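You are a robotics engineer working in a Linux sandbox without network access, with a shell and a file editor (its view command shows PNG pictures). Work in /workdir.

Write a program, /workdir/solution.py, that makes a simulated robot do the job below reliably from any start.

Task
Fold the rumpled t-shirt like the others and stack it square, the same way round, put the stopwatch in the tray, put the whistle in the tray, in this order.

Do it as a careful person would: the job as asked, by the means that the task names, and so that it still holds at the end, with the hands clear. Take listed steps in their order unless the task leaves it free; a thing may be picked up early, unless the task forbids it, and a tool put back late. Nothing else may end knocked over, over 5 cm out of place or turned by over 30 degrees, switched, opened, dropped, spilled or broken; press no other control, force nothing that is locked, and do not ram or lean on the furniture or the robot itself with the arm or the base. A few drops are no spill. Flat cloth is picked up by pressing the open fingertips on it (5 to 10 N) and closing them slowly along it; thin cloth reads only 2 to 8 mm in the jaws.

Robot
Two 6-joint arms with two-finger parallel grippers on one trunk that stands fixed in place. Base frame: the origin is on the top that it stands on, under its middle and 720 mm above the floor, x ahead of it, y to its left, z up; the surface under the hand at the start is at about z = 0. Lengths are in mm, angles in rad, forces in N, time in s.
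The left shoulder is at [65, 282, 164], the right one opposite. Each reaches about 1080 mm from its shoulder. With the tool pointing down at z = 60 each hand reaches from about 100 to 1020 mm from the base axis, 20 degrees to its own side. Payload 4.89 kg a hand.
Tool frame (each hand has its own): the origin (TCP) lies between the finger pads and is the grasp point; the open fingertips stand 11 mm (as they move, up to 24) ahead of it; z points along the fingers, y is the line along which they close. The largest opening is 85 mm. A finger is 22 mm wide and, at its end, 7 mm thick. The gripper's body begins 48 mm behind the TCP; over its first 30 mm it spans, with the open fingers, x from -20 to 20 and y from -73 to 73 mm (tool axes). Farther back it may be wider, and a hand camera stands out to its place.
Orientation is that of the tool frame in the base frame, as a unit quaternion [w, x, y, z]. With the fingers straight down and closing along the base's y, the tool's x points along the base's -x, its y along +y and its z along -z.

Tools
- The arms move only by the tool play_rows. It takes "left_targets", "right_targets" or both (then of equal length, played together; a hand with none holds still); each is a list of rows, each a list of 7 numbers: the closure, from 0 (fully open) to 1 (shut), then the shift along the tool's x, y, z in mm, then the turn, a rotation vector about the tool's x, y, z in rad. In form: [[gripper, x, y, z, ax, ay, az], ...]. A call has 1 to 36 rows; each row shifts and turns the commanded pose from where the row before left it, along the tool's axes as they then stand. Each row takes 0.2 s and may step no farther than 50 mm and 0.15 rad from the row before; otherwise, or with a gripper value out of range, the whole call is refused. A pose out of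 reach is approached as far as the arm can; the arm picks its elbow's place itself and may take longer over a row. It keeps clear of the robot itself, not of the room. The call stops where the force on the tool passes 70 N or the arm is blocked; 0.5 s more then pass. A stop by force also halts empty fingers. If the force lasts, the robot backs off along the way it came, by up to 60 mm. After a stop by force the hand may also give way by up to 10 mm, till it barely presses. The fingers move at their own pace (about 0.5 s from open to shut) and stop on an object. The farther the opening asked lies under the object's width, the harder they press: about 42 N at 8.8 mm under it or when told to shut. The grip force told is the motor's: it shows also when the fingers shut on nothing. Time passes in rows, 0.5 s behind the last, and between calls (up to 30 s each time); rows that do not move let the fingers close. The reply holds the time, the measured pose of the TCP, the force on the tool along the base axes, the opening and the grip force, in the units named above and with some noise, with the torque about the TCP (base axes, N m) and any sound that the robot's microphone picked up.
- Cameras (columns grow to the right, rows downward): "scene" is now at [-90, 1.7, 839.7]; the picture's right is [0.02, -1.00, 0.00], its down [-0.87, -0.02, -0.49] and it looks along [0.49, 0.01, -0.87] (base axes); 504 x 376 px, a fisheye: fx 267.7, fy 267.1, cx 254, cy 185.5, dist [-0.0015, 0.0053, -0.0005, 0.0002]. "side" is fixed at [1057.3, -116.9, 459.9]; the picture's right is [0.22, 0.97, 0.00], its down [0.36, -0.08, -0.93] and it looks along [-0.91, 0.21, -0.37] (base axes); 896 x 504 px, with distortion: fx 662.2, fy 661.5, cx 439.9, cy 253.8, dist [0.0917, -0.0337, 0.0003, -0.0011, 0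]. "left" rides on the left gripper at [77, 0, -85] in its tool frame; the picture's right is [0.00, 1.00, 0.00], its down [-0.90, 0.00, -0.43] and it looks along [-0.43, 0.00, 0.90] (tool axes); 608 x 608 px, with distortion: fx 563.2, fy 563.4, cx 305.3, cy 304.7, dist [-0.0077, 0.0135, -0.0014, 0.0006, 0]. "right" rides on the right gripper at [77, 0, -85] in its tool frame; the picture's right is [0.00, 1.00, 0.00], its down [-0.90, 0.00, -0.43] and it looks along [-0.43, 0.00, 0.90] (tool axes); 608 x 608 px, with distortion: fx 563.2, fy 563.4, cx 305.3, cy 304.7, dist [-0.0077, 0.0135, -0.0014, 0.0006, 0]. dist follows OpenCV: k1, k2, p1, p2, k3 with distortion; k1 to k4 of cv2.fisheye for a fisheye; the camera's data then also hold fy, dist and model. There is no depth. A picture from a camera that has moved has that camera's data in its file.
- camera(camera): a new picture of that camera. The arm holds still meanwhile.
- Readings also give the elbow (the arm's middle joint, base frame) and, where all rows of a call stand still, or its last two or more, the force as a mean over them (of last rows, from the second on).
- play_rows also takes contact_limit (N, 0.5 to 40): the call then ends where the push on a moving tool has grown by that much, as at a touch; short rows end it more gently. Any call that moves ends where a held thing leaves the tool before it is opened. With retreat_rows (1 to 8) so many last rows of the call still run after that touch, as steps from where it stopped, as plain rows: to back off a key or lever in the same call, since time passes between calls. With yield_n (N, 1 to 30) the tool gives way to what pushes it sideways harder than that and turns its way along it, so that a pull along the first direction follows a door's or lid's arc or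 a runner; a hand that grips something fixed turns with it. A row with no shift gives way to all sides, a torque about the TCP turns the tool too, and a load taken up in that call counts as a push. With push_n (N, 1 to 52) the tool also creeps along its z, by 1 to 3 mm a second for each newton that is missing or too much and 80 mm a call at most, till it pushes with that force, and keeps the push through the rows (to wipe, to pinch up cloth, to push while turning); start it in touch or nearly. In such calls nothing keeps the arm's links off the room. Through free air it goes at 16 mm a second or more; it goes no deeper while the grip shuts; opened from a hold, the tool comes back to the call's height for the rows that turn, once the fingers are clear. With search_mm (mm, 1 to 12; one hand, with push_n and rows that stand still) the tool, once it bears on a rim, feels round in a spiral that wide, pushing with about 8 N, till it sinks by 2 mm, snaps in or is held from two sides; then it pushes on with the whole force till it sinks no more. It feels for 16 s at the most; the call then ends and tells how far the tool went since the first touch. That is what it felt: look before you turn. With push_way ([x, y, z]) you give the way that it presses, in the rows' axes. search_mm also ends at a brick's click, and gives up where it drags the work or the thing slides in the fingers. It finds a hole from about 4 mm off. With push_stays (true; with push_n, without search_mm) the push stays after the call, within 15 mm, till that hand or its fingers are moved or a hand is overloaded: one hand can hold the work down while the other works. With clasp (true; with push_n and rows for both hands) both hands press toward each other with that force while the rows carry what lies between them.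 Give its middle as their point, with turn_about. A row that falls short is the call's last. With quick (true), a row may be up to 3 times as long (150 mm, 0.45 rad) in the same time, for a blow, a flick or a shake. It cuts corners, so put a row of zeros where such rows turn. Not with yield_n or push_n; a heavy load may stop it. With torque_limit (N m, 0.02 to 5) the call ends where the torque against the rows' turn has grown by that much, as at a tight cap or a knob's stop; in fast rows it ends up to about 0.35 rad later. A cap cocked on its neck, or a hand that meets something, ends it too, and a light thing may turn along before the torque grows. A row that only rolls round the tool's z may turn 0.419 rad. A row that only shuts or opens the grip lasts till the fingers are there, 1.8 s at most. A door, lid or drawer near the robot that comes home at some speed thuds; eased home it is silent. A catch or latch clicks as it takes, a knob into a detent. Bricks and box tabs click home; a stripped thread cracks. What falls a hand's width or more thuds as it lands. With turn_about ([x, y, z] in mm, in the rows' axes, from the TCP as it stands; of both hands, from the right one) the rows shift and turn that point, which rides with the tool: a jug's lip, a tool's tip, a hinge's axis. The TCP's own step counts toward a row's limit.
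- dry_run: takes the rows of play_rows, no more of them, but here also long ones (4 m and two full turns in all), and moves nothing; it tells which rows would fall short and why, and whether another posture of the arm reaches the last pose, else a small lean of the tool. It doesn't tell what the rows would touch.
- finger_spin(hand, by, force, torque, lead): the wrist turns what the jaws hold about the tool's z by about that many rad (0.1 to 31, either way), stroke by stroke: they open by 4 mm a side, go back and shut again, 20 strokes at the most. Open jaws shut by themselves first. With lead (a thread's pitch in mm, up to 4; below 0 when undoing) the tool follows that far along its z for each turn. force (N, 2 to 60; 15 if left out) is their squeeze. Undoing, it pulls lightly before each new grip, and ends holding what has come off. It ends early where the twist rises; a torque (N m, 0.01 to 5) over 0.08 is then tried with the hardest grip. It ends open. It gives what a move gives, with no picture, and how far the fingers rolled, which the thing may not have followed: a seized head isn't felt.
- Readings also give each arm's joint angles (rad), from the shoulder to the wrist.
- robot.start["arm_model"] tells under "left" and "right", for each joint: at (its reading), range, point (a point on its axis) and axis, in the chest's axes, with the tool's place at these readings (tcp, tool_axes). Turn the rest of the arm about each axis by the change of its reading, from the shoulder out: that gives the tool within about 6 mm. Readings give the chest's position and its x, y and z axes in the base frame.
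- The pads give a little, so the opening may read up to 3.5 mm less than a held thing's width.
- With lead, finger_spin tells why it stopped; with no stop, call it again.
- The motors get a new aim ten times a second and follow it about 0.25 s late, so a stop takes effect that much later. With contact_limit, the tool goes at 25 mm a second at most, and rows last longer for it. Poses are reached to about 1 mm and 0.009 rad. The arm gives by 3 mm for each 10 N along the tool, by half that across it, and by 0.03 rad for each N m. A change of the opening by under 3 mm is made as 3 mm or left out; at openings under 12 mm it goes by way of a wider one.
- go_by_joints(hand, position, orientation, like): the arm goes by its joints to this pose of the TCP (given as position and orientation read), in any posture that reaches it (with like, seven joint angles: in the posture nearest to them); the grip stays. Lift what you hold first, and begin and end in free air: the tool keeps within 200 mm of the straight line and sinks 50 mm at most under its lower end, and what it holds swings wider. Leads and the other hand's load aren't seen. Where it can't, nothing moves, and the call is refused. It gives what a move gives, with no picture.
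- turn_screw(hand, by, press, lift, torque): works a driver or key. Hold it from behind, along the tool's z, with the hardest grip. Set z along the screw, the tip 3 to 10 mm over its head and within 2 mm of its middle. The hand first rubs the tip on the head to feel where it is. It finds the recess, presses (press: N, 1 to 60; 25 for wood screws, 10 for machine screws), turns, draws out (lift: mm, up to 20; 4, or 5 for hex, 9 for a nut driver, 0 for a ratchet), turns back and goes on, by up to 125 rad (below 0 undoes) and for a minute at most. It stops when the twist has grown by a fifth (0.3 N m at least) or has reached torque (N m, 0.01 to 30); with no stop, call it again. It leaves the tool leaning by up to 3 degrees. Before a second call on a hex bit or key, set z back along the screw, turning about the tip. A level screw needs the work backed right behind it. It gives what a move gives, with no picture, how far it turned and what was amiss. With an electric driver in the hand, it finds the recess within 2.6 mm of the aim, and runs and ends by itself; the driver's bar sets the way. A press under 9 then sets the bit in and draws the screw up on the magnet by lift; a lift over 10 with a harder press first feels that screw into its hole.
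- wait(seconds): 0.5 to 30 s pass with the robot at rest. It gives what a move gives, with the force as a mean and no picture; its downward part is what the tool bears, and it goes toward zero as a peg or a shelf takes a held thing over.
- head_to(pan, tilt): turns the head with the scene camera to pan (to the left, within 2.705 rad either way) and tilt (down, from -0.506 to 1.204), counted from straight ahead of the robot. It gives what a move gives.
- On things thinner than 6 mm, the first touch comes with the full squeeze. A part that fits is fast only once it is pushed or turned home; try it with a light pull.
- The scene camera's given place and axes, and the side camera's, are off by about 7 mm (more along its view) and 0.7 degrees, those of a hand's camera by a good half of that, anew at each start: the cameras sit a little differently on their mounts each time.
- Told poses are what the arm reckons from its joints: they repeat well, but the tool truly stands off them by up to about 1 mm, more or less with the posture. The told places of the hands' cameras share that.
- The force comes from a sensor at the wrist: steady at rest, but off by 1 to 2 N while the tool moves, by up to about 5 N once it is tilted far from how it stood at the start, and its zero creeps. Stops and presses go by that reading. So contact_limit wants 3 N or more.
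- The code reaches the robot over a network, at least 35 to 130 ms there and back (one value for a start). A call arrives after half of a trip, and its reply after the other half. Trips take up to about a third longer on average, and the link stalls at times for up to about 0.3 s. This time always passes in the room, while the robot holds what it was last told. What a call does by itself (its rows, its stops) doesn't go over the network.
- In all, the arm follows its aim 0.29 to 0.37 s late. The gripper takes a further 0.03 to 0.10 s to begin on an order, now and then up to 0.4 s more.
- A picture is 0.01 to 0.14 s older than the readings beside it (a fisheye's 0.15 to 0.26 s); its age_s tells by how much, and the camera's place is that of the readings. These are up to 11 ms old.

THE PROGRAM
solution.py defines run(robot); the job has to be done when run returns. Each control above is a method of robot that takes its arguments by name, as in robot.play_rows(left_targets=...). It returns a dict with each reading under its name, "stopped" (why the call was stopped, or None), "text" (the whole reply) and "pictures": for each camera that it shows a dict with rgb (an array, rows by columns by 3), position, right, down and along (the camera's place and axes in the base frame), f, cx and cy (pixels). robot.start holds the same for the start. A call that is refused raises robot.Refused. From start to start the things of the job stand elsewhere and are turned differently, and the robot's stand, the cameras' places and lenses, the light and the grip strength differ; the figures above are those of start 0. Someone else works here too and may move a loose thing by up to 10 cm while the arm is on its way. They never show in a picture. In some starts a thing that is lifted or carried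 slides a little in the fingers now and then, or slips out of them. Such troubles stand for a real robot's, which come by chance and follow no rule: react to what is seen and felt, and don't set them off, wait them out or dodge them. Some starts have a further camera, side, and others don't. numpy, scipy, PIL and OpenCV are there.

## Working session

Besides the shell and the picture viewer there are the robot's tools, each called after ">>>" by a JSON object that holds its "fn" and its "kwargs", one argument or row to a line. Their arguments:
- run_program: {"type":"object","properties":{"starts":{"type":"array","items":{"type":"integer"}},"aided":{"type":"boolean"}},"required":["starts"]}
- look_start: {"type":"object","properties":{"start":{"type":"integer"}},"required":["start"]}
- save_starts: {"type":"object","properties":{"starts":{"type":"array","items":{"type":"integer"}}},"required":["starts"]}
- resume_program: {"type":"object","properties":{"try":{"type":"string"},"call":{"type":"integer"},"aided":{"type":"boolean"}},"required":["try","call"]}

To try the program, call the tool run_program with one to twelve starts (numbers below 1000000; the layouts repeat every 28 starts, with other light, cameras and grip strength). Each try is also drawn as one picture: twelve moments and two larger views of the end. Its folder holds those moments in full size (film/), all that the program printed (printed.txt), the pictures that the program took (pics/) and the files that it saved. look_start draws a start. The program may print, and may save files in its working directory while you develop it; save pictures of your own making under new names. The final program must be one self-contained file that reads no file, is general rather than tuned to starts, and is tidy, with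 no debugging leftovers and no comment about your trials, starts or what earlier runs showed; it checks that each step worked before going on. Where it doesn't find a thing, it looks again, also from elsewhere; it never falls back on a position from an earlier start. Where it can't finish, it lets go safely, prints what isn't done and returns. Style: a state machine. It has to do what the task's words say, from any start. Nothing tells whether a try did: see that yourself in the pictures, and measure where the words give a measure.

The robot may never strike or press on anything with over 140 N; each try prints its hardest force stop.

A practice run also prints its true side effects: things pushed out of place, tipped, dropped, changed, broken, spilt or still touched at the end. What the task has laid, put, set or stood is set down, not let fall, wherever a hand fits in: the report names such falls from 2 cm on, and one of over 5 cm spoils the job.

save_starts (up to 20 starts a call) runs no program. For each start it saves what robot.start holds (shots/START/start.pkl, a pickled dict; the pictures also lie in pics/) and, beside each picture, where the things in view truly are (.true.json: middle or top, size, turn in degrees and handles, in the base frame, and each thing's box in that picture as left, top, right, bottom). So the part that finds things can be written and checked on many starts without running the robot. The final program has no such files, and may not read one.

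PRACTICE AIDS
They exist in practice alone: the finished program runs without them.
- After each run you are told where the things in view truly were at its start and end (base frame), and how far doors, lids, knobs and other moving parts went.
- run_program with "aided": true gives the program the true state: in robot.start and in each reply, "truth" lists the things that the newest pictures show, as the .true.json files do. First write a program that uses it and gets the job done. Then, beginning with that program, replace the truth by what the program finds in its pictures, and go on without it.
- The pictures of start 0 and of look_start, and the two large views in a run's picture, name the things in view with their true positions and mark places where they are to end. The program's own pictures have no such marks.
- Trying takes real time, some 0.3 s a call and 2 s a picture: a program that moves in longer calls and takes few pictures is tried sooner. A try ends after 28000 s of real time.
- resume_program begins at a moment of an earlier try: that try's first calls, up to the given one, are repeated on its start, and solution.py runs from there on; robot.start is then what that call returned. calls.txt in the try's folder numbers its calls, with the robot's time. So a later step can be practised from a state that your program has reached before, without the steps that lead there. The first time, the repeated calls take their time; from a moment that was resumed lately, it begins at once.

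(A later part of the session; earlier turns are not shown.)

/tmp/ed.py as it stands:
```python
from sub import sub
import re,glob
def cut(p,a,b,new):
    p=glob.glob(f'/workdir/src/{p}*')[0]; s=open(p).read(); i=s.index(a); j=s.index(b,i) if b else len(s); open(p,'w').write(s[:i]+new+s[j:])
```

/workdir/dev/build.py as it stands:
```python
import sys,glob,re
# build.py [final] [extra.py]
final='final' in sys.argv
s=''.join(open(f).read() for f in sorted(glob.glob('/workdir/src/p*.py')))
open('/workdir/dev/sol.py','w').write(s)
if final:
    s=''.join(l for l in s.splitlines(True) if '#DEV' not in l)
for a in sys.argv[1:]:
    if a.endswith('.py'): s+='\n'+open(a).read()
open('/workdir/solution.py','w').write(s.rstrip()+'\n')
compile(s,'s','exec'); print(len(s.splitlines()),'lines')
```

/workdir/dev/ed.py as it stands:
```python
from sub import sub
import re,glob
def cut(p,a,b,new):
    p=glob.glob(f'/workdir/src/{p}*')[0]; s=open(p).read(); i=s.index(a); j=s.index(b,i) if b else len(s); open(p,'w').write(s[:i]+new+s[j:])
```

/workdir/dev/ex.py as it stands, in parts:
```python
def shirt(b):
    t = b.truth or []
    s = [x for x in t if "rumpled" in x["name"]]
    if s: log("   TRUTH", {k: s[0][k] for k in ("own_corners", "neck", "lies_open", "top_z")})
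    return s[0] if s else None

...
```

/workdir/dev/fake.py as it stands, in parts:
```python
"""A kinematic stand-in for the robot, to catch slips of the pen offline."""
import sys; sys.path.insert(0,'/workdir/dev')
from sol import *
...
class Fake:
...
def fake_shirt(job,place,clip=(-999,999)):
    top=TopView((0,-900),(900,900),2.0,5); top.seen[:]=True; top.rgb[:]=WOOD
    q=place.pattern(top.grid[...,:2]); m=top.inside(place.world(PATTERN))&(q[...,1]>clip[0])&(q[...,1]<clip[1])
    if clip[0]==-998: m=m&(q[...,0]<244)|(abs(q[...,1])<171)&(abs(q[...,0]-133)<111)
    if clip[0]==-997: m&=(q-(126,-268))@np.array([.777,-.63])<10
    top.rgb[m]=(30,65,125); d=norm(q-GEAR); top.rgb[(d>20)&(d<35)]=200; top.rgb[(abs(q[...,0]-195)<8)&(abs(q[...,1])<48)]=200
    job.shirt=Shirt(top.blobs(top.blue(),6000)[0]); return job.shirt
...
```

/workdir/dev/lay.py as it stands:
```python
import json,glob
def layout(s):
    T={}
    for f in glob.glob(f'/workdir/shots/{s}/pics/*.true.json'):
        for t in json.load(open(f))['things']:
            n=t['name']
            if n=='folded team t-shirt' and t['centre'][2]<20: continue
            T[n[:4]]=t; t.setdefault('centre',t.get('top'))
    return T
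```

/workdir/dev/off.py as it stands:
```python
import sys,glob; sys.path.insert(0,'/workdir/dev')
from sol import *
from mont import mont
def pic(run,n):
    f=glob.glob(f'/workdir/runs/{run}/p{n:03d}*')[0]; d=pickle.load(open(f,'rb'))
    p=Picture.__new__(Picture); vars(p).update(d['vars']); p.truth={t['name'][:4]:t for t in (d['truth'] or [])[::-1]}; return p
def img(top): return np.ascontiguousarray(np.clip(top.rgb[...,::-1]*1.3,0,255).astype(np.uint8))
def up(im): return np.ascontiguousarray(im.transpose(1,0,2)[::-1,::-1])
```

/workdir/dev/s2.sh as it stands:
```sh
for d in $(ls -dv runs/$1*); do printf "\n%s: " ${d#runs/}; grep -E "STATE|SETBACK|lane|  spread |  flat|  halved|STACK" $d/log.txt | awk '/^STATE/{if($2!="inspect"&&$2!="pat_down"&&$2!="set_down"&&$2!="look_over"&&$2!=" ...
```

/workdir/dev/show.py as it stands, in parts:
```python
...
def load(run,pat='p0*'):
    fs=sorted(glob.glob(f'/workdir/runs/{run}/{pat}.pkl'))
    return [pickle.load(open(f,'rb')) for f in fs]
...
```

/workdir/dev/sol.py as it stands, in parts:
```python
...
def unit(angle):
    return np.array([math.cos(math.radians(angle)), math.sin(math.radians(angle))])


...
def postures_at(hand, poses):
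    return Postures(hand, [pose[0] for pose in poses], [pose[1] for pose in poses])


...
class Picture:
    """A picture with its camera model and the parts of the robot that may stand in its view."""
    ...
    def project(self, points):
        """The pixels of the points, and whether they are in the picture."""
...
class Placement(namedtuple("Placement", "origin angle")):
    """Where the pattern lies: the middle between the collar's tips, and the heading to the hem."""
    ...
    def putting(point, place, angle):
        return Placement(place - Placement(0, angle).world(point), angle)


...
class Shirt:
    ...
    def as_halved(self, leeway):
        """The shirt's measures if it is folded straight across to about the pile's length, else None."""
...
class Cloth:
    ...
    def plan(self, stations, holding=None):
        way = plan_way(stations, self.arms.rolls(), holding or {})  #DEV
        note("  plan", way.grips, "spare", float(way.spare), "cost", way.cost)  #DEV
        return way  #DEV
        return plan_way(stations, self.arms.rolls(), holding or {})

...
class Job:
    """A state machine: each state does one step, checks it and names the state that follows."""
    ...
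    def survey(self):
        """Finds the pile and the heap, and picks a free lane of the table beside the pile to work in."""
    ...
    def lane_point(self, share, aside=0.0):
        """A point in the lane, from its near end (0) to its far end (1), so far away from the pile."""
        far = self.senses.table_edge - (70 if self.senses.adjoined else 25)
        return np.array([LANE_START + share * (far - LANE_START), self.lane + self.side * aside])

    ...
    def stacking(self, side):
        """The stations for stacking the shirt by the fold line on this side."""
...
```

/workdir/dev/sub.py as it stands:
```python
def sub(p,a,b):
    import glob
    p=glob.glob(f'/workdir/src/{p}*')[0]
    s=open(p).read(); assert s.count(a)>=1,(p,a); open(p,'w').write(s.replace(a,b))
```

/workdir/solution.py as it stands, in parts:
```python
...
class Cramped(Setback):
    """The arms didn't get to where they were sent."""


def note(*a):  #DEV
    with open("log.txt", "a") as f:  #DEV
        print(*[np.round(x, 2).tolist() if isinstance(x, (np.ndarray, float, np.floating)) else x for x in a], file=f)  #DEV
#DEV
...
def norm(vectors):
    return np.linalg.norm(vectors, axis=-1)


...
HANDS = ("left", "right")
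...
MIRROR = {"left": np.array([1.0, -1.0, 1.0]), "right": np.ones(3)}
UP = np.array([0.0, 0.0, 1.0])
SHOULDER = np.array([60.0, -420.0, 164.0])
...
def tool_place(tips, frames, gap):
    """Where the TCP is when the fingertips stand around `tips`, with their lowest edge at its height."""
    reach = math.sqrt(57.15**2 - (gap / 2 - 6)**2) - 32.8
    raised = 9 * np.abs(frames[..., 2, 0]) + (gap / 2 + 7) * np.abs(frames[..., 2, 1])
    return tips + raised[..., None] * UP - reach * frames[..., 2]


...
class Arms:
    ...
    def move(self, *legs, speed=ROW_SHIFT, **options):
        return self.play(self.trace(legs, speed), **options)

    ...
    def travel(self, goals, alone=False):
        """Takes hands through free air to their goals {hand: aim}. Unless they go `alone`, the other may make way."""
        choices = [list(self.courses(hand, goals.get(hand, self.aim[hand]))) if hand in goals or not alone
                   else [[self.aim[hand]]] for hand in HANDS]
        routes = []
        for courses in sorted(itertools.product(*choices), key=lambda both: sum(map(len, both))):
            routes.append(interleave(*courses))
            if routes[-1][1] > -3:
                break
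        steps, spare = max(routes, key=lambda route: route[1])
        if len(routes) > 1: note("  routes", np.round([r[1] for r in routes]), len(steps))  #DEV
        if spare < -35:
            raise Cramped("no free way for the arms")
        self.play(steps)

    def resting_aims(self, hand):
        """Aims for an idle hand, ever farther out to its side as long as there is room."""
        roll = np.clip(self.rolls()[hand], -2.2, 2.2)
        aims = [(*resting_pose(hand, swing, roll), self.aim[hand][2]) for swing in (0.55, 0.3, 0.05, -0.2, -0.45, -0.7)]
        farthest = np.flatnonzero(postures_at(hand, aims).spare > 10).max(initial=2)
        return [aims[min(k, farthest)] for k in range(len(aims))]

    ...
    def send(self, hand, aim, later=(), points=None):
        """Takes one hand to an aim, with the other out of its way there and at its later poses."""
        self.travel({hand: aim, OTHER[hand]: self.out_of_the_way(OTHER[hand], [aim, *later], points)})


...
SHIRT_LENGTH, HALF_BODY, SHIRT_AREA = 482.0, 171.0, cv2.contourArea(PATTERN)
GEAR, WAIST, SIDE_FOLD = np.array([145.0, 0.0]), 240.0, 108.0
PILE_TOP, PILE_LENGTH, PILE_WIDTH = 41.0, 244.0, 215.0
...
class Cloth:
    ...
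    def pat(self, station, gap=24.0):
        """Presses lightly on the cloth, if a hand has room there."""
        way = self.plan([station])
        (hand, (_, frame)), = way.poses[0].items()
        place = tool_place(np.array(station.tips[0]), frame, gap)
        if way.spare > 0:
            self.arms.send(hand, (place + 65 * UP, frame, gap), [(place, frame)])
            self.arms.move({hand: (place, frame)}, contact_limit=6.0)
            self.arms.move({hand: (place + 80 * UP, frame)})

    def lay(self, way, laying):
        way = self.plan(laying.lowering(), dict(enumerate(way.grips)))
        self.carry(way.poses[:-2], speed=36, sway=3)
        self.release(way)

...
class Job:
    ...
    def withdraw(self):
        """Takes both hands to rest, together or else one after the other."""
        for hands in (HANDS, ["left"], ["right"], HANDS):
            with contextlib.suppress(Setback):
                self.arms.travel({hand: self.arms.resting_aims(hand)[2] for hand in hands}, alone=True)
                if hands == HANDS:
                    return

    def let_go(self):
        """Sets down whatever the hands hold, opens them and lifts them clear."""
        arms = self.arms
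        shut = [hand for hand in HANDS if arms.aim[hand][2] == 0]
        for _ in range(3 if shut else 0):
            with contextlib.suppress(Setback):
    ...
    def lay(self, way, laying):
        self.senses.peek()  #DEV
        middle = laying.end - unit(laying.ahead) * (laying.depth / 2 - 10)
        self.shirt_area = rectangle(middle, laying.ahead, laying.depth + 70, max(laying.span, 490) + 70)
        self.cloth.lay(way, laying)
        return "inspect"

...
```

```bash
cd /workdir; sh dev/s2.sh 034; python3 dev/m.py 034; grep -l CRASH runs/034*/log.txt; python3 dev/st.py 034
```

```text
034_start85: lane -247 (0.21) hang_out@9 (0.68) spread@58 top (1.01) halve@92   halved [22, 5, 17, 6, 16] [255, 254, 256, 255, 255] turn -2 -1 stack@115 check_stack@159   STACK [-126, -106] [124, 106] logo [14, 5] 1 fill 0 pick_up@168 pick_up@199 
034_start86: lane 190 (0.22) hang_out@15 (0.75) spread@76 top (0.95) halve@105   halved [5, 1, 0, 0, 2] [258, 258, 258, 257, 257] turn 3 -1 stack@128 !no free way for the arms! check_stack@181   STACK [-130, -120] [126, 100] logo [26, -18] 0 fill 0 pick_up@194 pick_up@215 
034_start87: lane -190 (0.21) hang_out@11 (0.7) spread@59 top (1.02) halve@90   halved [10, 8, 12, 4, 12] [255, 257, 259, 257, 255] turn -3 -0 stack@112 check_stack@161   STACK [-118, -106] [133, 106] logo [27, 8] 3 fill 0 pick_up@170 pick_up@205 
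034_start91: lane -69 (0.21) hang_out@13 (0.7) spread@61 top (1.01) halve@92   halved [19, 5, 20, 6, 21] [256, 258, 259, 257, 256] turn 0 0 stack@114 check_stack@165   STACK [-132, -107] [121, 109] logo [11, 6] 2 fill 0 pick_up@181 pick_up@209 
034_start92: lane -257 (0.21) hang_out@11 (0.69) spread@58 top (1.02) halve@92   halved [22, 14, 19, 12, 18] [259, 261, 260, 261, 259] turn -1 -1 stack@119 check_stack@170   STACK [-128, -118] [130, 101] logo [13, -4] -1 fill 0 pick_up@190 pick_up@216 
034_start95: lane -260 (0.21) hang_out@9 (0.72) spread@73 top (1.03) halve@108   halved [27, 2, 13, 4, 33] [264, 265, 266, 265, 264] turn 3 1 stack@131 check_stack@176   STACK [-124, -108] [128, 106] logo [12, -4] -1 fill 0 pick_up@187 pick_up@215 
034_start96: lane -398 (0.21) hang_out@9 (0.68) spread@65 top (0.97) halve@97   halved [29, 3, 14, 6, 14] [254, 254, 257, 255, 253] turn 2 2 stack@124 check_stack@175   STACK [-124, -100] [126, 108] logo [19, -9] -1 fill 0 pick_up@184 pick_up@213 
034_start98: lane -233 (0.21) hang_out@14 (0.7) spread@68 top (1.02) halve@102   halved [13, 8, 5, 4, 11] [258, 259, 260, 259, 256] turn 3 1 stack@128 check_stack@178   STACK [-114, -116] [130, 100] logo [29, -13] 0 fill 0 pick_up@187 pick_up@210 !the whistle is no longer where it was! pick_up@223 
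034_start100: lane 286 (0.21) hang_out@15 (0.71) spread@71 top (0.97) halve@99   halved [15, 11, 10, 8, 11] [256, 256, 259, 257, 256] turn 3 1 stack@122 check_stack@184   STACK [-132, -116] [118, 101] logo [13, -19] -3 fill 0 pick_up@201 pick_up@227 
034_start104: lane -290 (0.21) hang_out@12 (0.7) spread@76 top (0.98) halve@111   halved [20, 9, 17, 6, 18] [255, 256, 258, 257, 255] turn 0 -0 stack@138 check_stack@190   STACK [-120, -112] [136, 105] logo [23, -4] -1 fill 0 pick_up@200 pick_up@232 
034_start105: lane -339 (0.2) hang_out@16 (0.67) spread@68 top (0.96) halve@103   halved [27, 4, 16, 5, 27] [256, 257, 257, 256, 256] turn 1 0 stack@124 check_stack@174   STACK [-116, -107] [134, 109] logo [21, -2] -0 fill 0 pick_up@191 pick_up@215 
034_start108: lane -315 (0.21) hang_out@9 (0.69) spread@63 top (1.02) halve@95   halved [6, 4, 1, 1, 2] [253, 255, 254, 256, 253] turn 1 -0 stack@123 check_stack@175   STACK [-117, -100] [132, 112] logo [39, -3] 0 fill 0 pick_up@184 pick_up@212 !the whistle is no longer where it was! pick_up@228 
034_start85 ['-1'] corners [[-113, -100], [-105, 105], [115, -101], [122, 91]] neck [-118, 3] hem [[-115, -51], [-101, 12]] mid [4, -1] z 73.0 est [-1, 2] -1.0 {}
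034_start86 ['-1'] corners [[-126, -98], [-115, 105], [111, -103], [86, 102]] neck [-102, -3] hem [[-122, -36], [-115, 30]] mid [8, 0] z 84.0 est [1, 3] -2.0 {}
034_start87 ['-1'] corners [[-116, -108], [-115, 94], [123, -102], [121, 82]] neck [-107, -2] hem [[-119, -68], [-106, -3]] mid [9, -7] z 75.0 est [-1, -2] -0.8 {}
034_start91 ['-1'] corners [[-112, -110], [-107, 96], [124, -108], [115, 90]] neck [-113, -9] hem [[-113, -63], [-103, 0]] mid [7, -9] z 73.0 est [3, -4] -0.2 {}
034_start92 ['-1'] corners [[-110, -91], [-101, 98], [121, -96], [129, 101]] neck [-108, 0] hem [[-107, -49], [-78, 6]] mid [16, 0] z 72.0 est [4, 4] 0.6 {}
034_start95 ['-1'] corners [[-118, -100], [-111, 104], [108, -100], [121, 103]] neck [-123, 0] hem [[-96, -15], [-98, 30]] mid [4, 2] z 71.0 est [-1, 4] 0.0 {}
034_start96 ['1'] corners [[-110, -81], [-117, 105], [126, -88], [115, 107]] neck [-116, -4] hem [[-88, 16], [-119, 71]] mid [9, 6] z 84.0 est [-1, 0] -0.3 {}
034_start98 ['-1'] corners [[-109, -98], [-100, 106], [124, -94], [129, 97]] neck [-97, -2] hem [[-107, -32], [-94, 43]] mid [18, 4] z 71.0 est [2, 6] 1.0 {}
34_start100 ['-1'] corners [[-116, -101], [-108, 91], [123, -112], [109, 84]] neck [-104, -16] hem [[-106, -31], [-97, 23]] mid [15, -10] z 82.0 est [7, -5] -0.3 {}
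34_start104 ['-1'] corners [[-114, -98], [-110, 97], [115, -107], [123, 97]] neck [-114, 0] hem [[-111, -40], [-93, 23]] mid [10, -1] z 71.0 est [-3, 3] -0.4 {}
34_start105 ['1'] corners [[-96, -109], [-99, 102], [133, -102], [126, 107]] neck [-107, 0] hem [[-74, -20], [-83, 61]] mid [20, 2] z 70.0 est [4, 0] -0.1 {}
34_start108 ['1'] corners [[-119, -94], [-112, 111], [128, -95], [134, 104]] neck [-92, -3] hem [[-114, -29], [-107, 56]] mid [18, 6] z 67.0 est [5, 2] -0.9 {}
```

View /workdir/v/a.png

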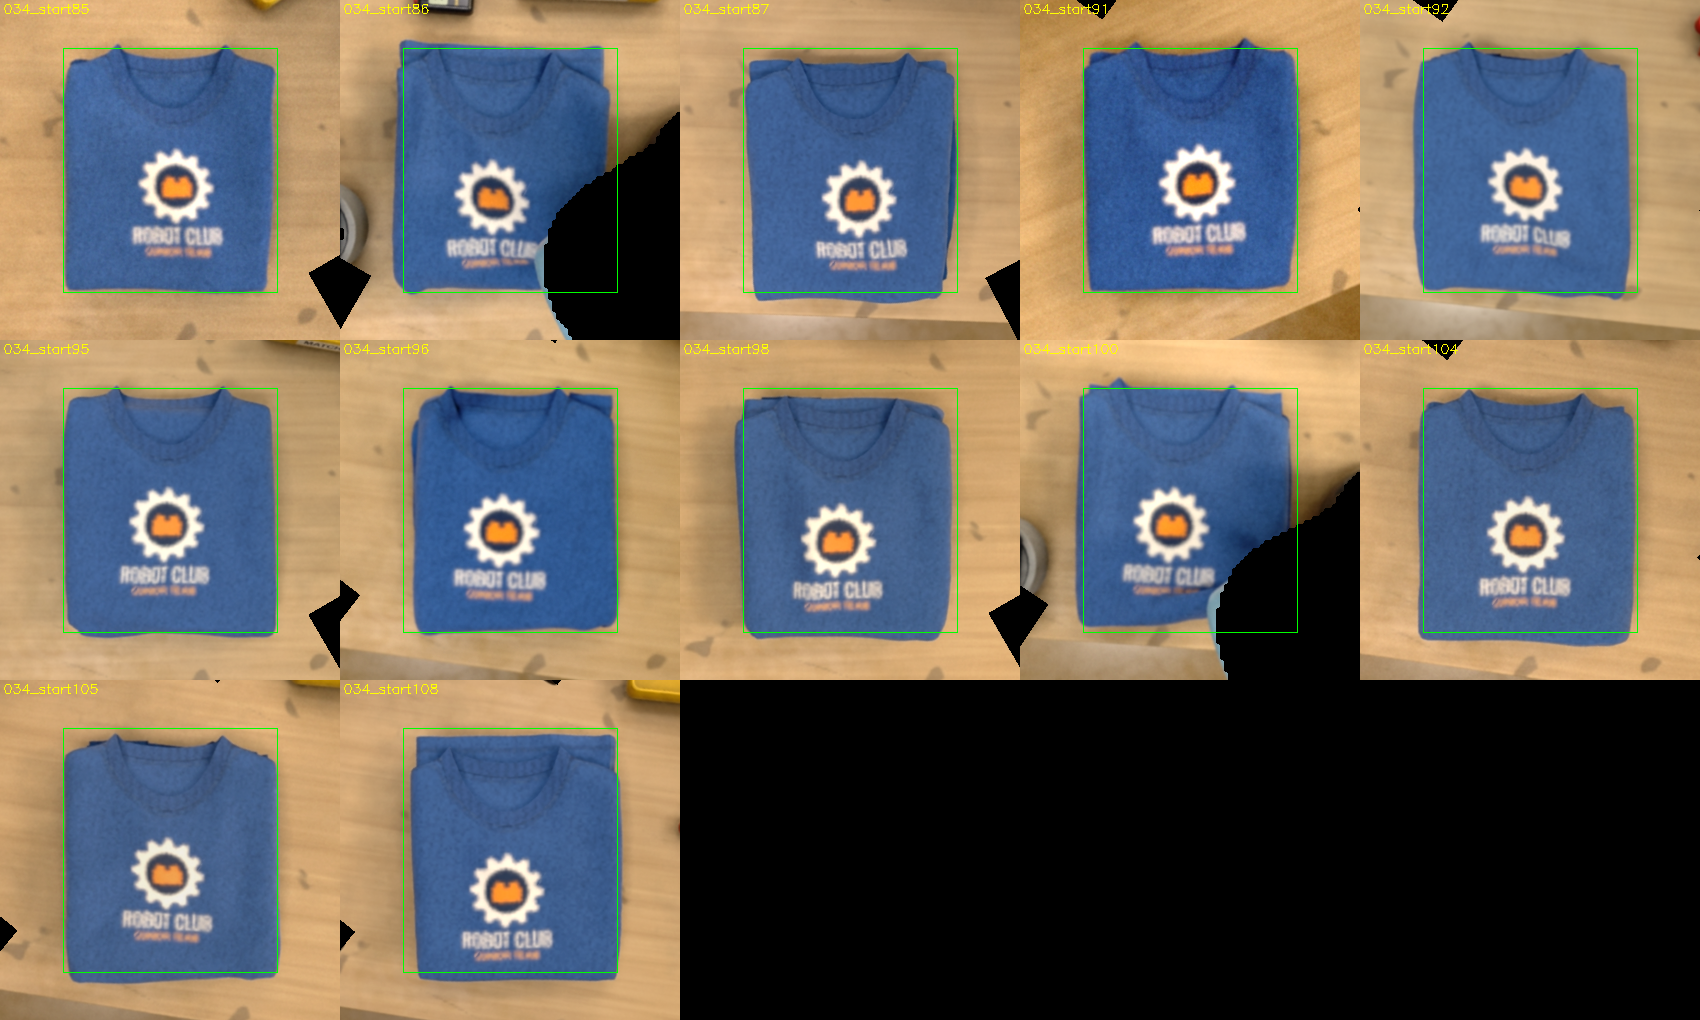

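View /workdir/runs/034_start86/film.png

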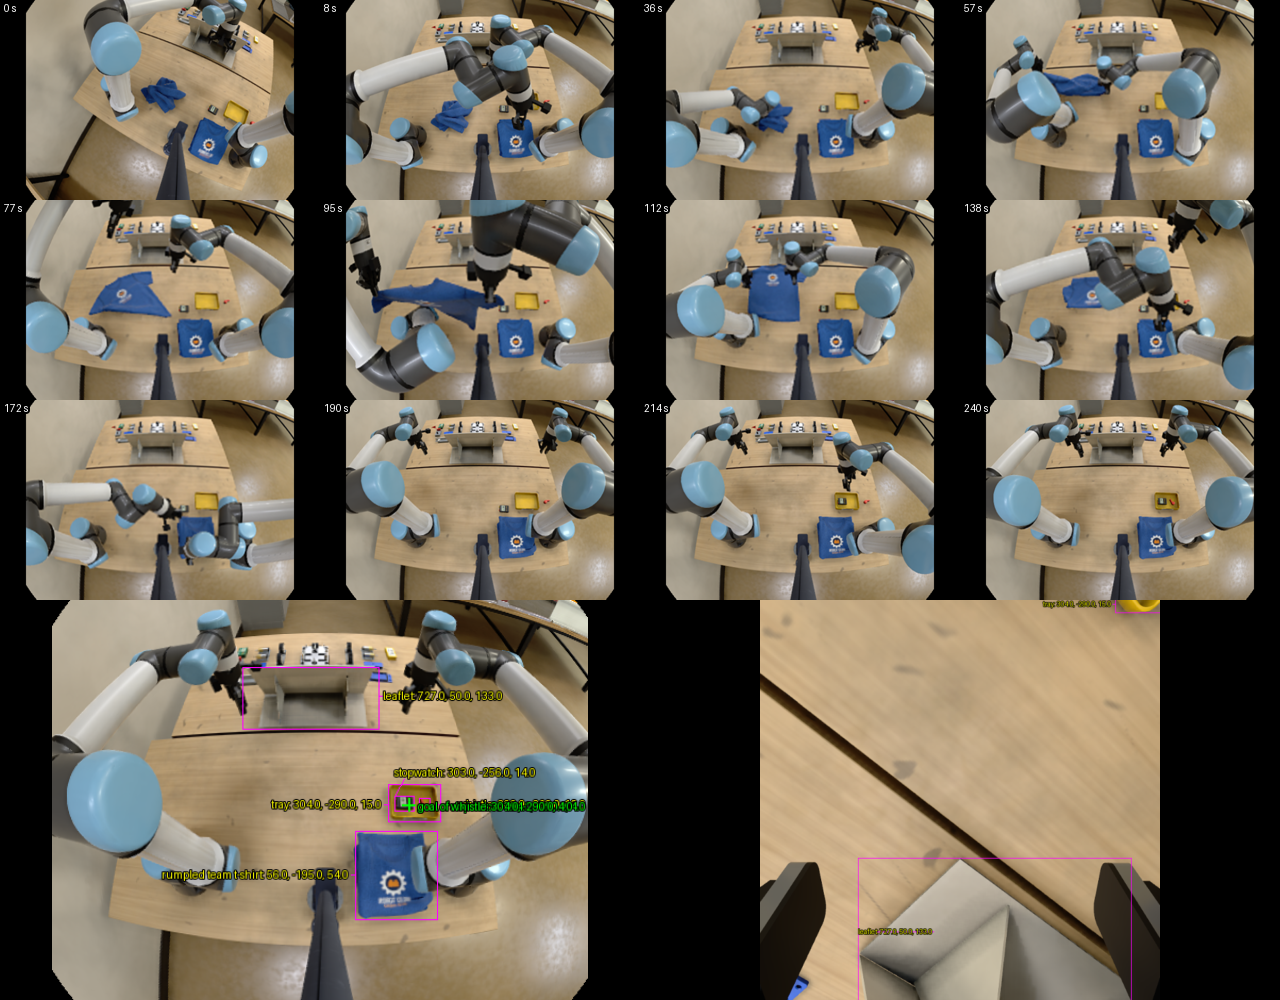

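```bash
cd /workdir; sed -n '/STATE stack/,/STATE pick_up/p' runs/034_start86/log.txt | cut -c1-230; tail -3 runs/034_start86/log.txt; ls runs/034_start86/film runs/034_start86/*side*
```

```text
STATE stack 128.8
  rows 12 t 132.5 | l [91.0, -154.0, 406.0] [0.3, -0.4, 0.8] 85.2 | r [318.0, -200.0, 480.0] [0.0, 0.2, -0.3] 26.0
  picture 15 left
  rows 23 t 138.2 | l [79.0, -170.0, 335.0] [0.8, -0.7, -0.9] 85.2 | r [318.0, -200.0, 480.0] [0.1, 0.4, -0.1] 26.0
  picture 16 left
  found pile [63.05, -198.49] 180.0 248.0 224.0
  plan (('left', 1), ('right', 0)) spare 2.53 cost 25.81
  plan (('right', 1), ('left', 1)) spare 17.97 cost 13.13
  stack from [[271.27, 296.15, 0.0], [462.76, 302.71, 0.0]] side -1
  routes [-23.0, -62.0, -75.0, 5.0] 27
  rows 27 t 149.3 | l [472.0, 303.0, 84.0] [0.9, 1.5, -0.9] 42.0 | r [276.0, 295.0, 83.0] [-0.2, 0.3, 0.6] 42.0
  rows 4 t 150.8 | l [472.0, 303.0, 28.0] [-1.9, 1.2, 10.3] 42.5 | r [277.0, 296.0, 27.0] [-0.8, -1.1, 9.8] 42.8
  rows 1 t 151.6 | l [472.0, 303.0, 28.0] [-0.9, 1.5, 7.1] 42.0 | r [277.0, 296.0, 27.0] [-0.5, -1.2, 7.7] 42.5
  rows 8 t 154.7 | l [473.0, 304.0, 31.0] [0.1, 1.9, 0.5] 4.5 | r [277.0, 296.0, 30.0] [0.8, 0.0, 3.2] 4.8
  rows 28 t 161.0 | l [153.0, -123.0, 450.0] [-0.6, -0.6, -1.4] 4.5 | r [-48.0, -130.0, 448.0] [3.0, 0.0, -0.2] 4.8
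  picture 17 side
  T hang hem apart 218.19 [[186, -125, 376], [172, -107, 159], [60, -172, 90], [54, -100, 279]] [167.0, -140.0, 353.0] 445.0 [[-45.0, -94.0, 381.0], [-29.0, -197.0, 188.0], [176.0, -156.0, 296.0], [170.0, -96.0, 160.0]]
  rows 12 t 164.2 | l [154.0, -307.0, 297.0] [-1.5, -0.3, -1.0] 4.5 | r [-47.0, -313.0, 296.0] [2.3, -0.1, -0.7] 4.8
  rows 12 t 167.2 | l [153.0, -96.0, 81.0] [-0.9, -1.9, -1.0] 4.5 | r [-52.0, -103.0, 82.0] [2.5, -1.2, 0.4] 4.8
  rows 6 t 169.1 | l [154.0, -66.0, 146.0] [0.5, -1.5, -2.1] 26.5 | r [-47.0, -85.0, 146.0] [0.5, -0.3, -0.2] 25.5
STATE pat_down 169.1
  plan (('right', 1),) spare 30.49 cost 0.55
  rows 12 t 172.3 | l [154.0, -66.0, 145.0] [0.5, -1.3, -2.1] 26.5 | r [-27.0, -120.0, 135.0] [-0.5, 0.0, 0.6] 25.5
  rows 2 t 175.8 | r [-27.0, -119.0, 75.0] [-0.1, -1.7, 3.3] 24.0
  TROUBLE stopped in row 2 (right hand): the force on the tool changed by as much as was asked; the commanded pose now lies on the row's line, as far along as the tool got
  rows 2 t 176.9 | r [-27.0, -119.0, 150.0] [-0.1, -0.1, 0.3] 24.0
  plan (('left', 0),) spare 18.04 cost 3.04
  routes [-78.0, -78.0, -86.0, -86.0, -101.0, -101.0, -101.0, -101.0, -69.0, -69.0, -69.0, -69.0, -94.0, -94.0, -94.0, -94.0] 46
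SETBACK no free way for the arms
  rows 15 t 181.6 | l [515.0, 261.0, 257.0] [0.4, 0.7, -0.1] 26.5 | r [513.0, -265.0, 257.0] [-0.3, 0.0, 0.3] 24.0
STATE check_stack 181.6
  rows 15 t 185.6 | l [80.0, -171.0, 433.0] [0.7, -0.3, -1.7] 85.2 | r [382.0, -66.0, 257.0] [0.3, -0.3, -0.1] 24.0
  picture 18 left
  T end hem apart 66.26 [[185, -155, 40], [180, -221, 43], [70, -177, 43], [56, -244, 68]] [166.0, -188.0, 48.0] 84.0 [[-51.0, -96.0, 49.0], [-18.0, -300.0, 59.0], [183.0, -296.0, 44.0], [187.0, -93.0, 46.0]]
  picture 19 side
  STACK [-130.0, -120.0] [126.0, 100.0] logo [26.0, -18.0] 0.74 fill 0.84 creases 0.01
STATE look_over 185.6
  picture 20 scene
  rows 17 t 190.3 | l [540.0, 378.0, 257.0] [0.2, -0.9, 0.1] 85.2 | r [537.0, -382.0, 257.0] [-0.4, 0.0, -0.3] 24.0
  picture 21 scene
  rows 5 t 192.4 | l [540.0, 378.0, 257.0] [0.7, -0.8, -0.4] 85.2 | r [339.0, -288.0, 210.0] [-0.2, 0.7, 0.7] 85.2
  picture 22 right
  found tray [302.14, -290.32] 87.85 159.95 113.58
  inside
  picture 23 scene
  rows 4 t 194.8 | l [540.0, 379.0, 257.0] [0.5, -0.3, -0.3] 85.2 | r [282.0, -130.0, 129.0] [0.6, 0.3, 0.3] 85.2
  picture 24 right
  found stopwatch [250.16, -133.47] 86.42 67.93 52.27
STATE pick_up 194.8
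  found tray [303.36, -292.14] 87.8 158.81 112.92
  inside [32.44, 2.53] [-43.8, 14.08]
  rows 5 t 240.0 | l [515.0, 261.0, 257.0] [-0.1, -0.5, -0.1] 85.2 | r [513.0, -263.0, 258.0] [-0.5, 0.2, -1.0] 85.2
runs/034_start86/p007_hang_out_side.pkl
runs/034_start86/p009_hang_out_side.pkl
runs/034_start86/p011_spread_side.pkl
runs/034_start86/p013_halve_side.pkl
runs/034_start86/p017_stack_side.pkl
runs/034_start86/p019_check_stack_side.pkl

runs/034_start86/film:
00_0s.png
01_8s.png
02_36s.png
03_57s.png
04_77s.png
05_95s.png
06_112s.png
07_138s.png
08_172s.png
09_190s.png
10_214s.png
11_240s.png
```

```bash
cd /workdir; python3 - <<'E'
import pickle,glob,cv2,numpy as np,sys
sys.path.insert(0,'dev')
from sol import *
for d in ['034_start86','034_start100','032_start72','028_start2','031_start16','033_start58']:
    print(d,end=' ')
    for f in sorted(glob.glob(f'runs/{d}/p*.pkl')):
        if 'look_over' in f or 'check' in f:
            T=pickle.load(open(f,'rb'))['truth'] or []
            for t in T:
                if 'rumpled' in t['name']: print(f[-26:-4].split('p0')[-1][:2],t['top_z'],end=' | ')
    print()
ims=[]
for f in ['runs/034_start86/p007_hang_out_side.pkl','runs/034_start86/p019_check_stack_side.pkl']+glob.glob('runs/034_start100/p*check_stack_s*.pkl'):
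    p=Picture.__new__(Picture); p.__dict__.update(pickle.load(open(f,'rb'))['vars'])
    c=p.project(np.array([[60,-240,70.]]))[0][0]
    ims.append(cv2.resize(cv2.getRectSubPix(p.rgb[...,::-1].copy(),(260,160),tuple(map(float,c))),None,fx=3,fy=3))
cv2.imwrite('v/a.png',np.vstack(ims))
E
sed -n '/STATE pat_down/,/STATE look_over/p' runs/034_start100/log.txt | cut -c1-200
```

```text
034_start86 18 84.0 | 19 84.0 | 20 84.0 | 21 88.0 | 22 88.0 | 23 88.0 | 24 85.0 | 28 87.0 | 29 87.0 | 30 88.0 | 34 87.0 | 
034_start100 17 82.0 | 18 82.0 | 19 82.0 | 20 82.0 | 21 82.0 | 22 82.0 | 23 82.0 | 27 82.0 | 28 82.0 | 29 82.0 | 33 82.0 | 
032_start72 18 76.0 | 19 76.0 | 22 76.0 | 23 76.0 | 24 76.0 | 25 76.0 | 26 76.0 | 27 76.0 | 28 76.0 | 32 76.0 | 33 76.0 | 34 76.0 | 38 76.0 | 
028_start2 20 87.0 | 21 87.0 | 22 87.0 | 23 87.0 | 24 87.0 | 25 87.0 | 26 87.0 | 30 87.0 | 31 87.0 | 32 87.0 | 36 87.0 | 
031_start16 
033_start58 19 71.0 | 20 71.0 | 63 82.0 | 64 82.0 | 
STATE pat_down 166.3
  plan (('right', 1),) spare 37.2 cost 0.54
  rows 12 t 169.5 | l [160.0, -61.0, 145.0] [-0.7, 0.9, 1.2] 26.0 | r [-21.0, -126.0, 137.0] [0.1, -0.3, 0.6] 22.9
  rows 2 t 173.2 | r [-21.0, -125.0, 74.0] [-0.1, -1.0, 3.8] 23.1
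  TROUBLE stopped in row 2 (right hand): the force on the tool changed by as much as was asked; the commanded pose now lies on the row's line, as far along as the tool got
  rows 2 t 174.3 | r [-22.0, -126.0, 150.0] [0.1, -0.8, 0.2] 22.9
  plan (('right', 0),) spare 18.57 cost 2.83
  rows 23 t 179.7 | l [160.0, -61.0, 145.0] [-1.0, 1.2, 1.2] 26.0 | r [-12.0, -270.0, 136.0] [0.1, -1.2, 0.3] 22.9
  rows 2 t 183.0 | r [-12.0, -270.0, 78.0] [-0.4, -1.9, 4.8] 22.9
  TROUBLE stopped in row 2 (right hand): the force on the tool changed by as much as was asked; the commanded pose now lies on the row's line, as far along as the tool got
  rows 2 t 184.1 | r [-12.0, -270.0, 150.0] [0.3, -1.4, 0.2] 22.9
STATE check_stack 184.1
  routes [-114.0, -71.0, -141.0, 3.0] 24
  rows 24 t 190.0 | l [92.0, -170.0, 434.0] [-0.5, 0.7, 1.9] 85.1 | r [383.0, -65.0, 256.0] [0.3, -0.6, 0.4] 22.9
  picture 17 left
  T end hem apart 54.37 [[184, -166, 45], [178, -220, 43], [75, -162, 42], [90, -242, 52]] [183.0, -181.0, 50.0] 82.0 [[-51.0, -101.0, 50.0], [-23.0, -295.0, 69.0], [194.0, -287.0, 51.0], [189.0, -95.
  picture 18 side
  STACK [-132.3, -116.23] [118.21, 101.44] logo [13.44, -19.56] -3.2 fill 0.83 creases 0.01
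STATE look_over 190.0
```

View /workdir/v/a.png

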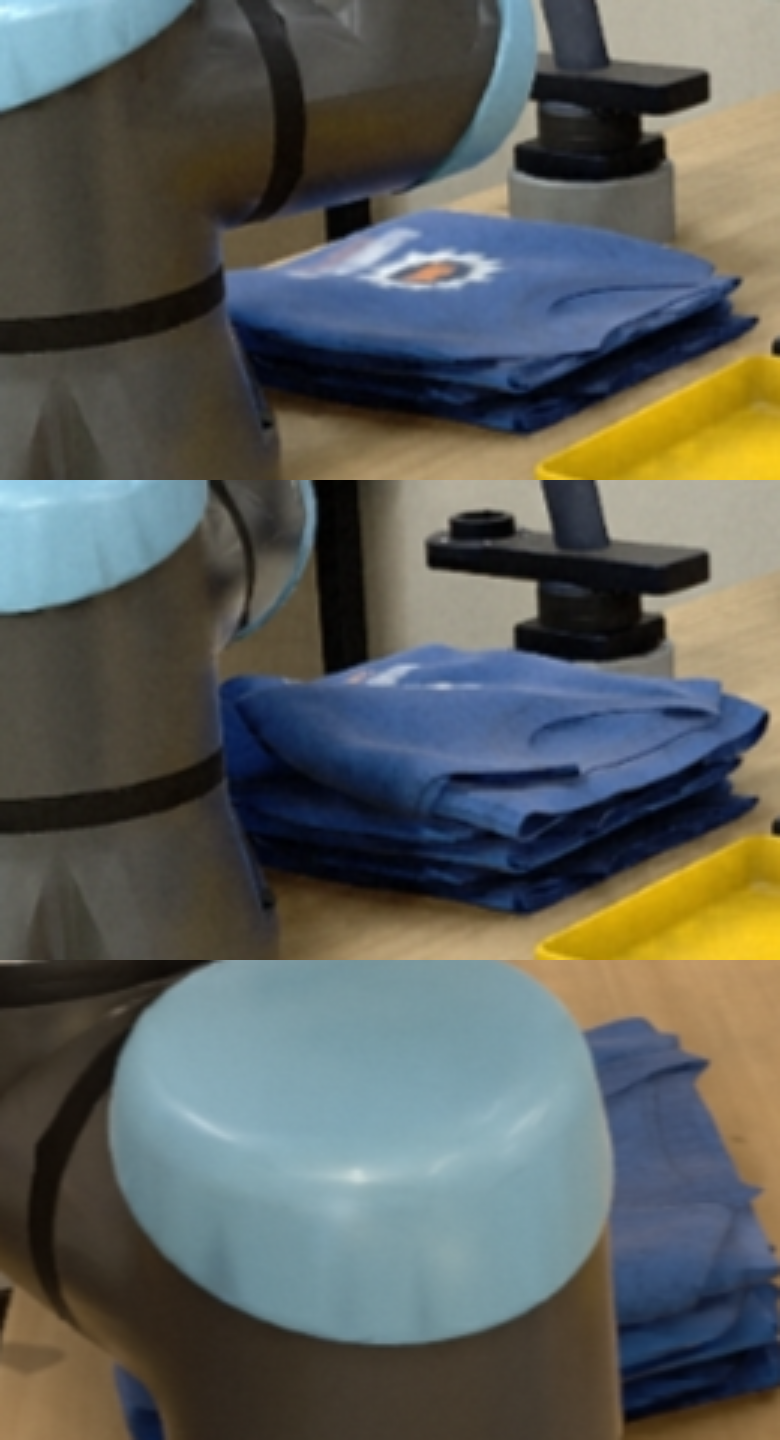

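```bash
cd /workdir; python3 dev/m.py 026,028,030,032,033 | grep -E "start(2|16|30|44|58|72|86|100) "; cat > dev/rev.py <<'E'
import sys,os; sys.path.insert(0,'/workdir/dev')
from fake import *
os.chdir('/tmp/f')
for st in (2,16):
    j=Job(Fake(st)); j.survey()
    r=180-j.collar_way
    fake_shirt(j,Placement.putting((241,0),j.lane_point(.45)+119*unit(r),r),(-998,999)); j.halved=j.shirt.as_halved(0)
    print(st,j.pile.centre,j.pile.angle)
    for side in (1,-1):
        way=j.cloth.plan(j.stacking(side)); print(' side',side,way.grips,way.spare,way.cost)
        P=postures_at('right',[p['right'] for p in way.poses])
        for k in range(4,len(way.poses)): print('   ',P.places[k].round(),P.joints[k,0].round(2),P.links[k,1,1].round())
E
python3 dev/rev.py
```

```text
/026_start30 no stack
/026_start44 no stack
/028_start2 ['-1'] corners [[-114, -101], [-114, 98], [116, -101], [129, 77]] neck [-106, 8] hem [[-111, -44], [-112, 22]] mid [11, -4] z 87.0 est [-2, 0] -0.1 {}
/028_start16 no stack
/030_start16 no stack
032_start72 ['-1'] corners [[-357, -894], [-374, -576], [-435, -564], [-441, -862]] neck [-424, -768] hem [[-435, -866], [-458, -734]] mid [-396, -743] z 76.0 est [3, 1] -2.0 {}
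033_start58 ['-1'] corners [[-109, -111], [-95, 99], [114, -102], [109, 70]] neck [-116, -6] hem [[-89, -21], [-90, 33]] mid [8, -10] z 82.0 est [5, -3] -2.0 {}
2 [  60.92330933 -187.47589111] 180.9710219502449
 side 1 (('left', 1), ('right', 0)) 4.717950172704519 27.709017205068015
    [ 273. -265.  455.] -0.21 [  88. -285.  164.]
    [ -36. -259.  449.] 1.31 [ -73. -385.  164.]
    [ -36. -259.  410.] 1.31 [ -73. -385.  164.]
    [ -38. -175.  328.] 1.35 [ -75. -390.  164.]
    [-39. -87. 296.] 1.39 [ -76. -395.  164.]
    [-39. -91. 271.] 1.38 [ -76. -394.  164.]
    [ -43. -187.  169.] 1.7 [ -77. -437.  164.]
    [ -47. -261.  101.] 2.09 [ -60. -488.  164.]
    [ -51. -285.   82.] 2.33 [ -41. -515.  164.]
    [ -51. -310.   97.] 2.26 [ -46. -508.  164.]
    [ -51. -310.  145.] 2.26 [ -46. -508.  164.]
 side -1 (('right', 1), ('left', 1)) 5.250544892512465 16.136905154198125
    [ 273. -119.  454.] 0.58 [ -16. -305.  164.]
    [ -39. -119.  449.] 1.45 [ -77. -404.  164.]
    [ -39. -119.  410.] 1.45 [ -77. -404.  164.]
    [ -37. -209.  327.] 1.39 [ -76. -395.  164.]
    [ -41. -303.  297.] 1.74 [ -76. -443.  164.]
    [ -41. -299.  272.] 1.73 [ -76. -442.  164.]
    [ -43. -191.  169.] 1.65 [ -78. -431.  164.]
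    [ -49. -118.  101.] 1.79 [ -75. -450.  164.]
    [-50. -93.  83.] 1.78 [ -75. -448.  164.]
    [-50. -74.  99.] 1.83 [ -73. -455.  164.]
    [-45. -80. 147.] 1.67 [ -77. -434.  164.]
16 [  99.5 -201.5] -180.0
 side 1 (('left', 1), ('right', 0)) 5.972197140798897 35.56417194289098
    [ 269. -272.  455.] 0.09 [  48. -283.  164.]
    [  -3. -272.  450.] 1.46 [ -77. -404.  164.]
    [  -3. -272.  411.] 1.46 [ -77. -404.  164.]
    [   2. -182.  327.] 1.23 [ -70. -374.  164.]
    [  2. -94. 297.] 1.27 [ -72. -379.  164.]
    [  2. -98. 272.] 1.26 [ -72. -378.  164.]
    [  -3. -200.  169.] 1.47 [ -77. -405.  164.]
    [ -13. -272.  100.] 2.15 [ -55. -496.  164.]
    [ -13. -292.   81.] 2.08 [ -60. -488.  164.]
    [ -13. -313.   98.] 1.95 [ -68. -472.  164.]
    [ -13. -309.  143.] 1.9 [ -71. -465.  164.]
 side -1 (('right', 1), ('left', 1)) 4.408681431659559 17.84920378114879
    [ 274. -132.  454.] 0.55 [ -12. -302.  164.]
    [   2. -132.  449.] 1.3 [ -73. -383.  164.]
    [   2. -132.  410.] 1.3 [ -73. -383.  164.]
    [   2. -222.  327.] 1.15 [ -66. -364.  164.]
    [   2. -309.  297.] 1.07 [ -61. -354.  164.]
    [   2. -305.  272.] 1.09 [ -62. -356.  164.]
    [   2. -203.  168.] 1.29 [ -72. -381.  164.]
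    [   7. -129.  101.] 1.17 [ -67. -367.  164.]
    [   7. -104.   83.] 1.2 [ -69. -370.  164.]
    [  7. -87.  99.] 1.05 [ -60. -351.  164.]
    [  7. -87. 147.] 1.05 [ -60. -351.  164.]Traceback (most recent call last):
  File "/workdir/dev/m.py", line 12, in <module>
    r=[t for t in T if 'rumpled' in t['name']][0]
      ~~~~~~~~~~~~~~~~~~~~~~~~~~~~~~~~~~~~~~~~^^^
IndexError: list index out of range
```

```bash
cd /workdir; grep -h -E "SETBACK" runs/02[4-9]*/log.txt runs/03*/log.txt | cut -c1-100 | sed 's/row [0-9]*/row/' | sort | uniq -c | sort -rn; PYTHONPATH=dev:$PYTHONPATH python3 - <<'E'
from ed import *
sub('p4','np.array([145.0, 0.0]), 240.0, 108.0','np.array([145.0, 0.0]), 242.0, 108.0')
cut('p5','''        way = self.plan([station])
        (hand, (_, frame)), = way.poses[0].items()''','''    def lay(self, way, laying):''','''        for way in sorted((self.plan([station], {0: (hand,)}) for hand in HANDS), key=lambda way: way.cost):
            (hand, (_, frame)), = way.poses[0].items()
            place = tool_place(np.array(station.tips[0]), frame, gap)
            if way.spare > 0:
                with contextlib.suppress(NoWay):
                    self.arms.send(hand, (place + 65 * UP, frame, gap), [(place, frame)])
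                    self.arms.move({hand: (place, frame)}, contact_limit=6.0)
                    self.arms.move({hand: (place + 80 * UP, frame)})
                    return

''')
sub('p0','''    """The arms didn't get to where they were sent."""
''','''    """The arms didn't get to where they were sent."""


class NoWay(Cramped):
    """The arms didn't set out, for lack of a free way."""
''')
sub('p2','raise Cramped("no free way for the arms")','raise NoWay("no free way for the arms")')
sub('p6','''        """Takes both hands to rest, together or else one after the other."""
        for hands in (HANDS, ["left"], ["right"], HANDS):
            with contextlib.suppress(Setback):
                self.arms.travel({hand: self.arms.resting_aims(hand)[2] for hand in hands}, alone=True)
                if hands == HANDS:
                    return
''','''        """Takes both hands to rest, together or else one after the other."""
        for hands in (HANDS, ["left"], ["right"], HANDS):
            with contextlib.suppress(Setback):
                self.arms.travel({hand: self.resting_aim(hand) for hand in hands}, alone=True)
                if hands == HANDS:
                    return

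    def resting_aim(self, hand):
        """An arm whose shoulder hangs over the pile swings far out, to get it off the shirt."""
        over_pile = self.pile and norm((SHOULDER * MIRROR[hand])[:2] - self.pile.centre) < 300
        return self.arms.resting_aims(hand)[-1 if over_pile else 2]
''')
E
python3 dev/build.py; grep -n "def pat" -A18 solution.py | tail -42 | head -22
```

```text
     13 SETBACK the shirt didn't hang by a corner
      8 SETBACK the tray wasn't found
      7 SETBACK an arm fell short
      5 SETBACK stopped in row (right hand): the force on the tool passed its limit at 70 N (the readings 
      3 SETBACK the whistle is no longer where it was
      3 SETBACK the stopwatch is no longer where it was
      3 SETBACK the pile wasn't found
      2 SETBACK stopped in row (right hand): the arm was blocked; the commanded pose is now the measured o
      2 SETBACK stopped in row (right hand): the arm was blocked (hand on something outside); the commande
      1 SETBACK the tray is no longer where it was
      1 SETBACK stopped in row (right hand): the held thing left the tool; the commanded pose is now the m
      1 SETBACK stopped in row (left hand): the held thing left the tool; the commanded pose is now the me
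      1 SETBACK stopped in row (left hand): the arm was blocked (arm near the other arm); the commanded po
      1 SETBACK no free way for the arms
      1 SETBACK a hand has no cloth in it
1704 lines
830-    """The loose shirt as seen from above, with the pattern fitted to those parts of it that lie flat."""
831-
--
1143:    def pat(self, station, gap=24.0):
1144-        """Presses lightly on the cloth, if a hand has room there."""
1145-        for way in sorted((self.plan([station], {0: (hand,)}) for hand in HANDS), key=lambda way: way.cost):
1146-            (hand, (_, frame)), = way.poses[0].items()
1147-            place = tool_place(np.array(station.tips[0]), frame, gap)
1148-            if way.spare > 0:
1149-                with contextlib.suppress(NoWay):
1150-                    self.arms.send(hand, (place + 65 * UP, frame, gap), [(place, frame)])
1151-                    self.arms.move({hand: (place, frame)}, contact_limit=6.0)
1152-                    self.arms.move({hand: (place + 80 * UP, frame)})
1153-                    return
1154-
1155-    def lay(self, way, laying):
1156-        way = self.plan(laying.lowering(), dict(enumerate(way.grips)))
1157-        self.carry(way.poses[:-2], speed=36, sway=3)
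1158-        self.release(way)
1159-
1160-    def release(self, way):
1161-        """Opens a little and draws the fingers off the cloth, through the way's last two stations."""
```

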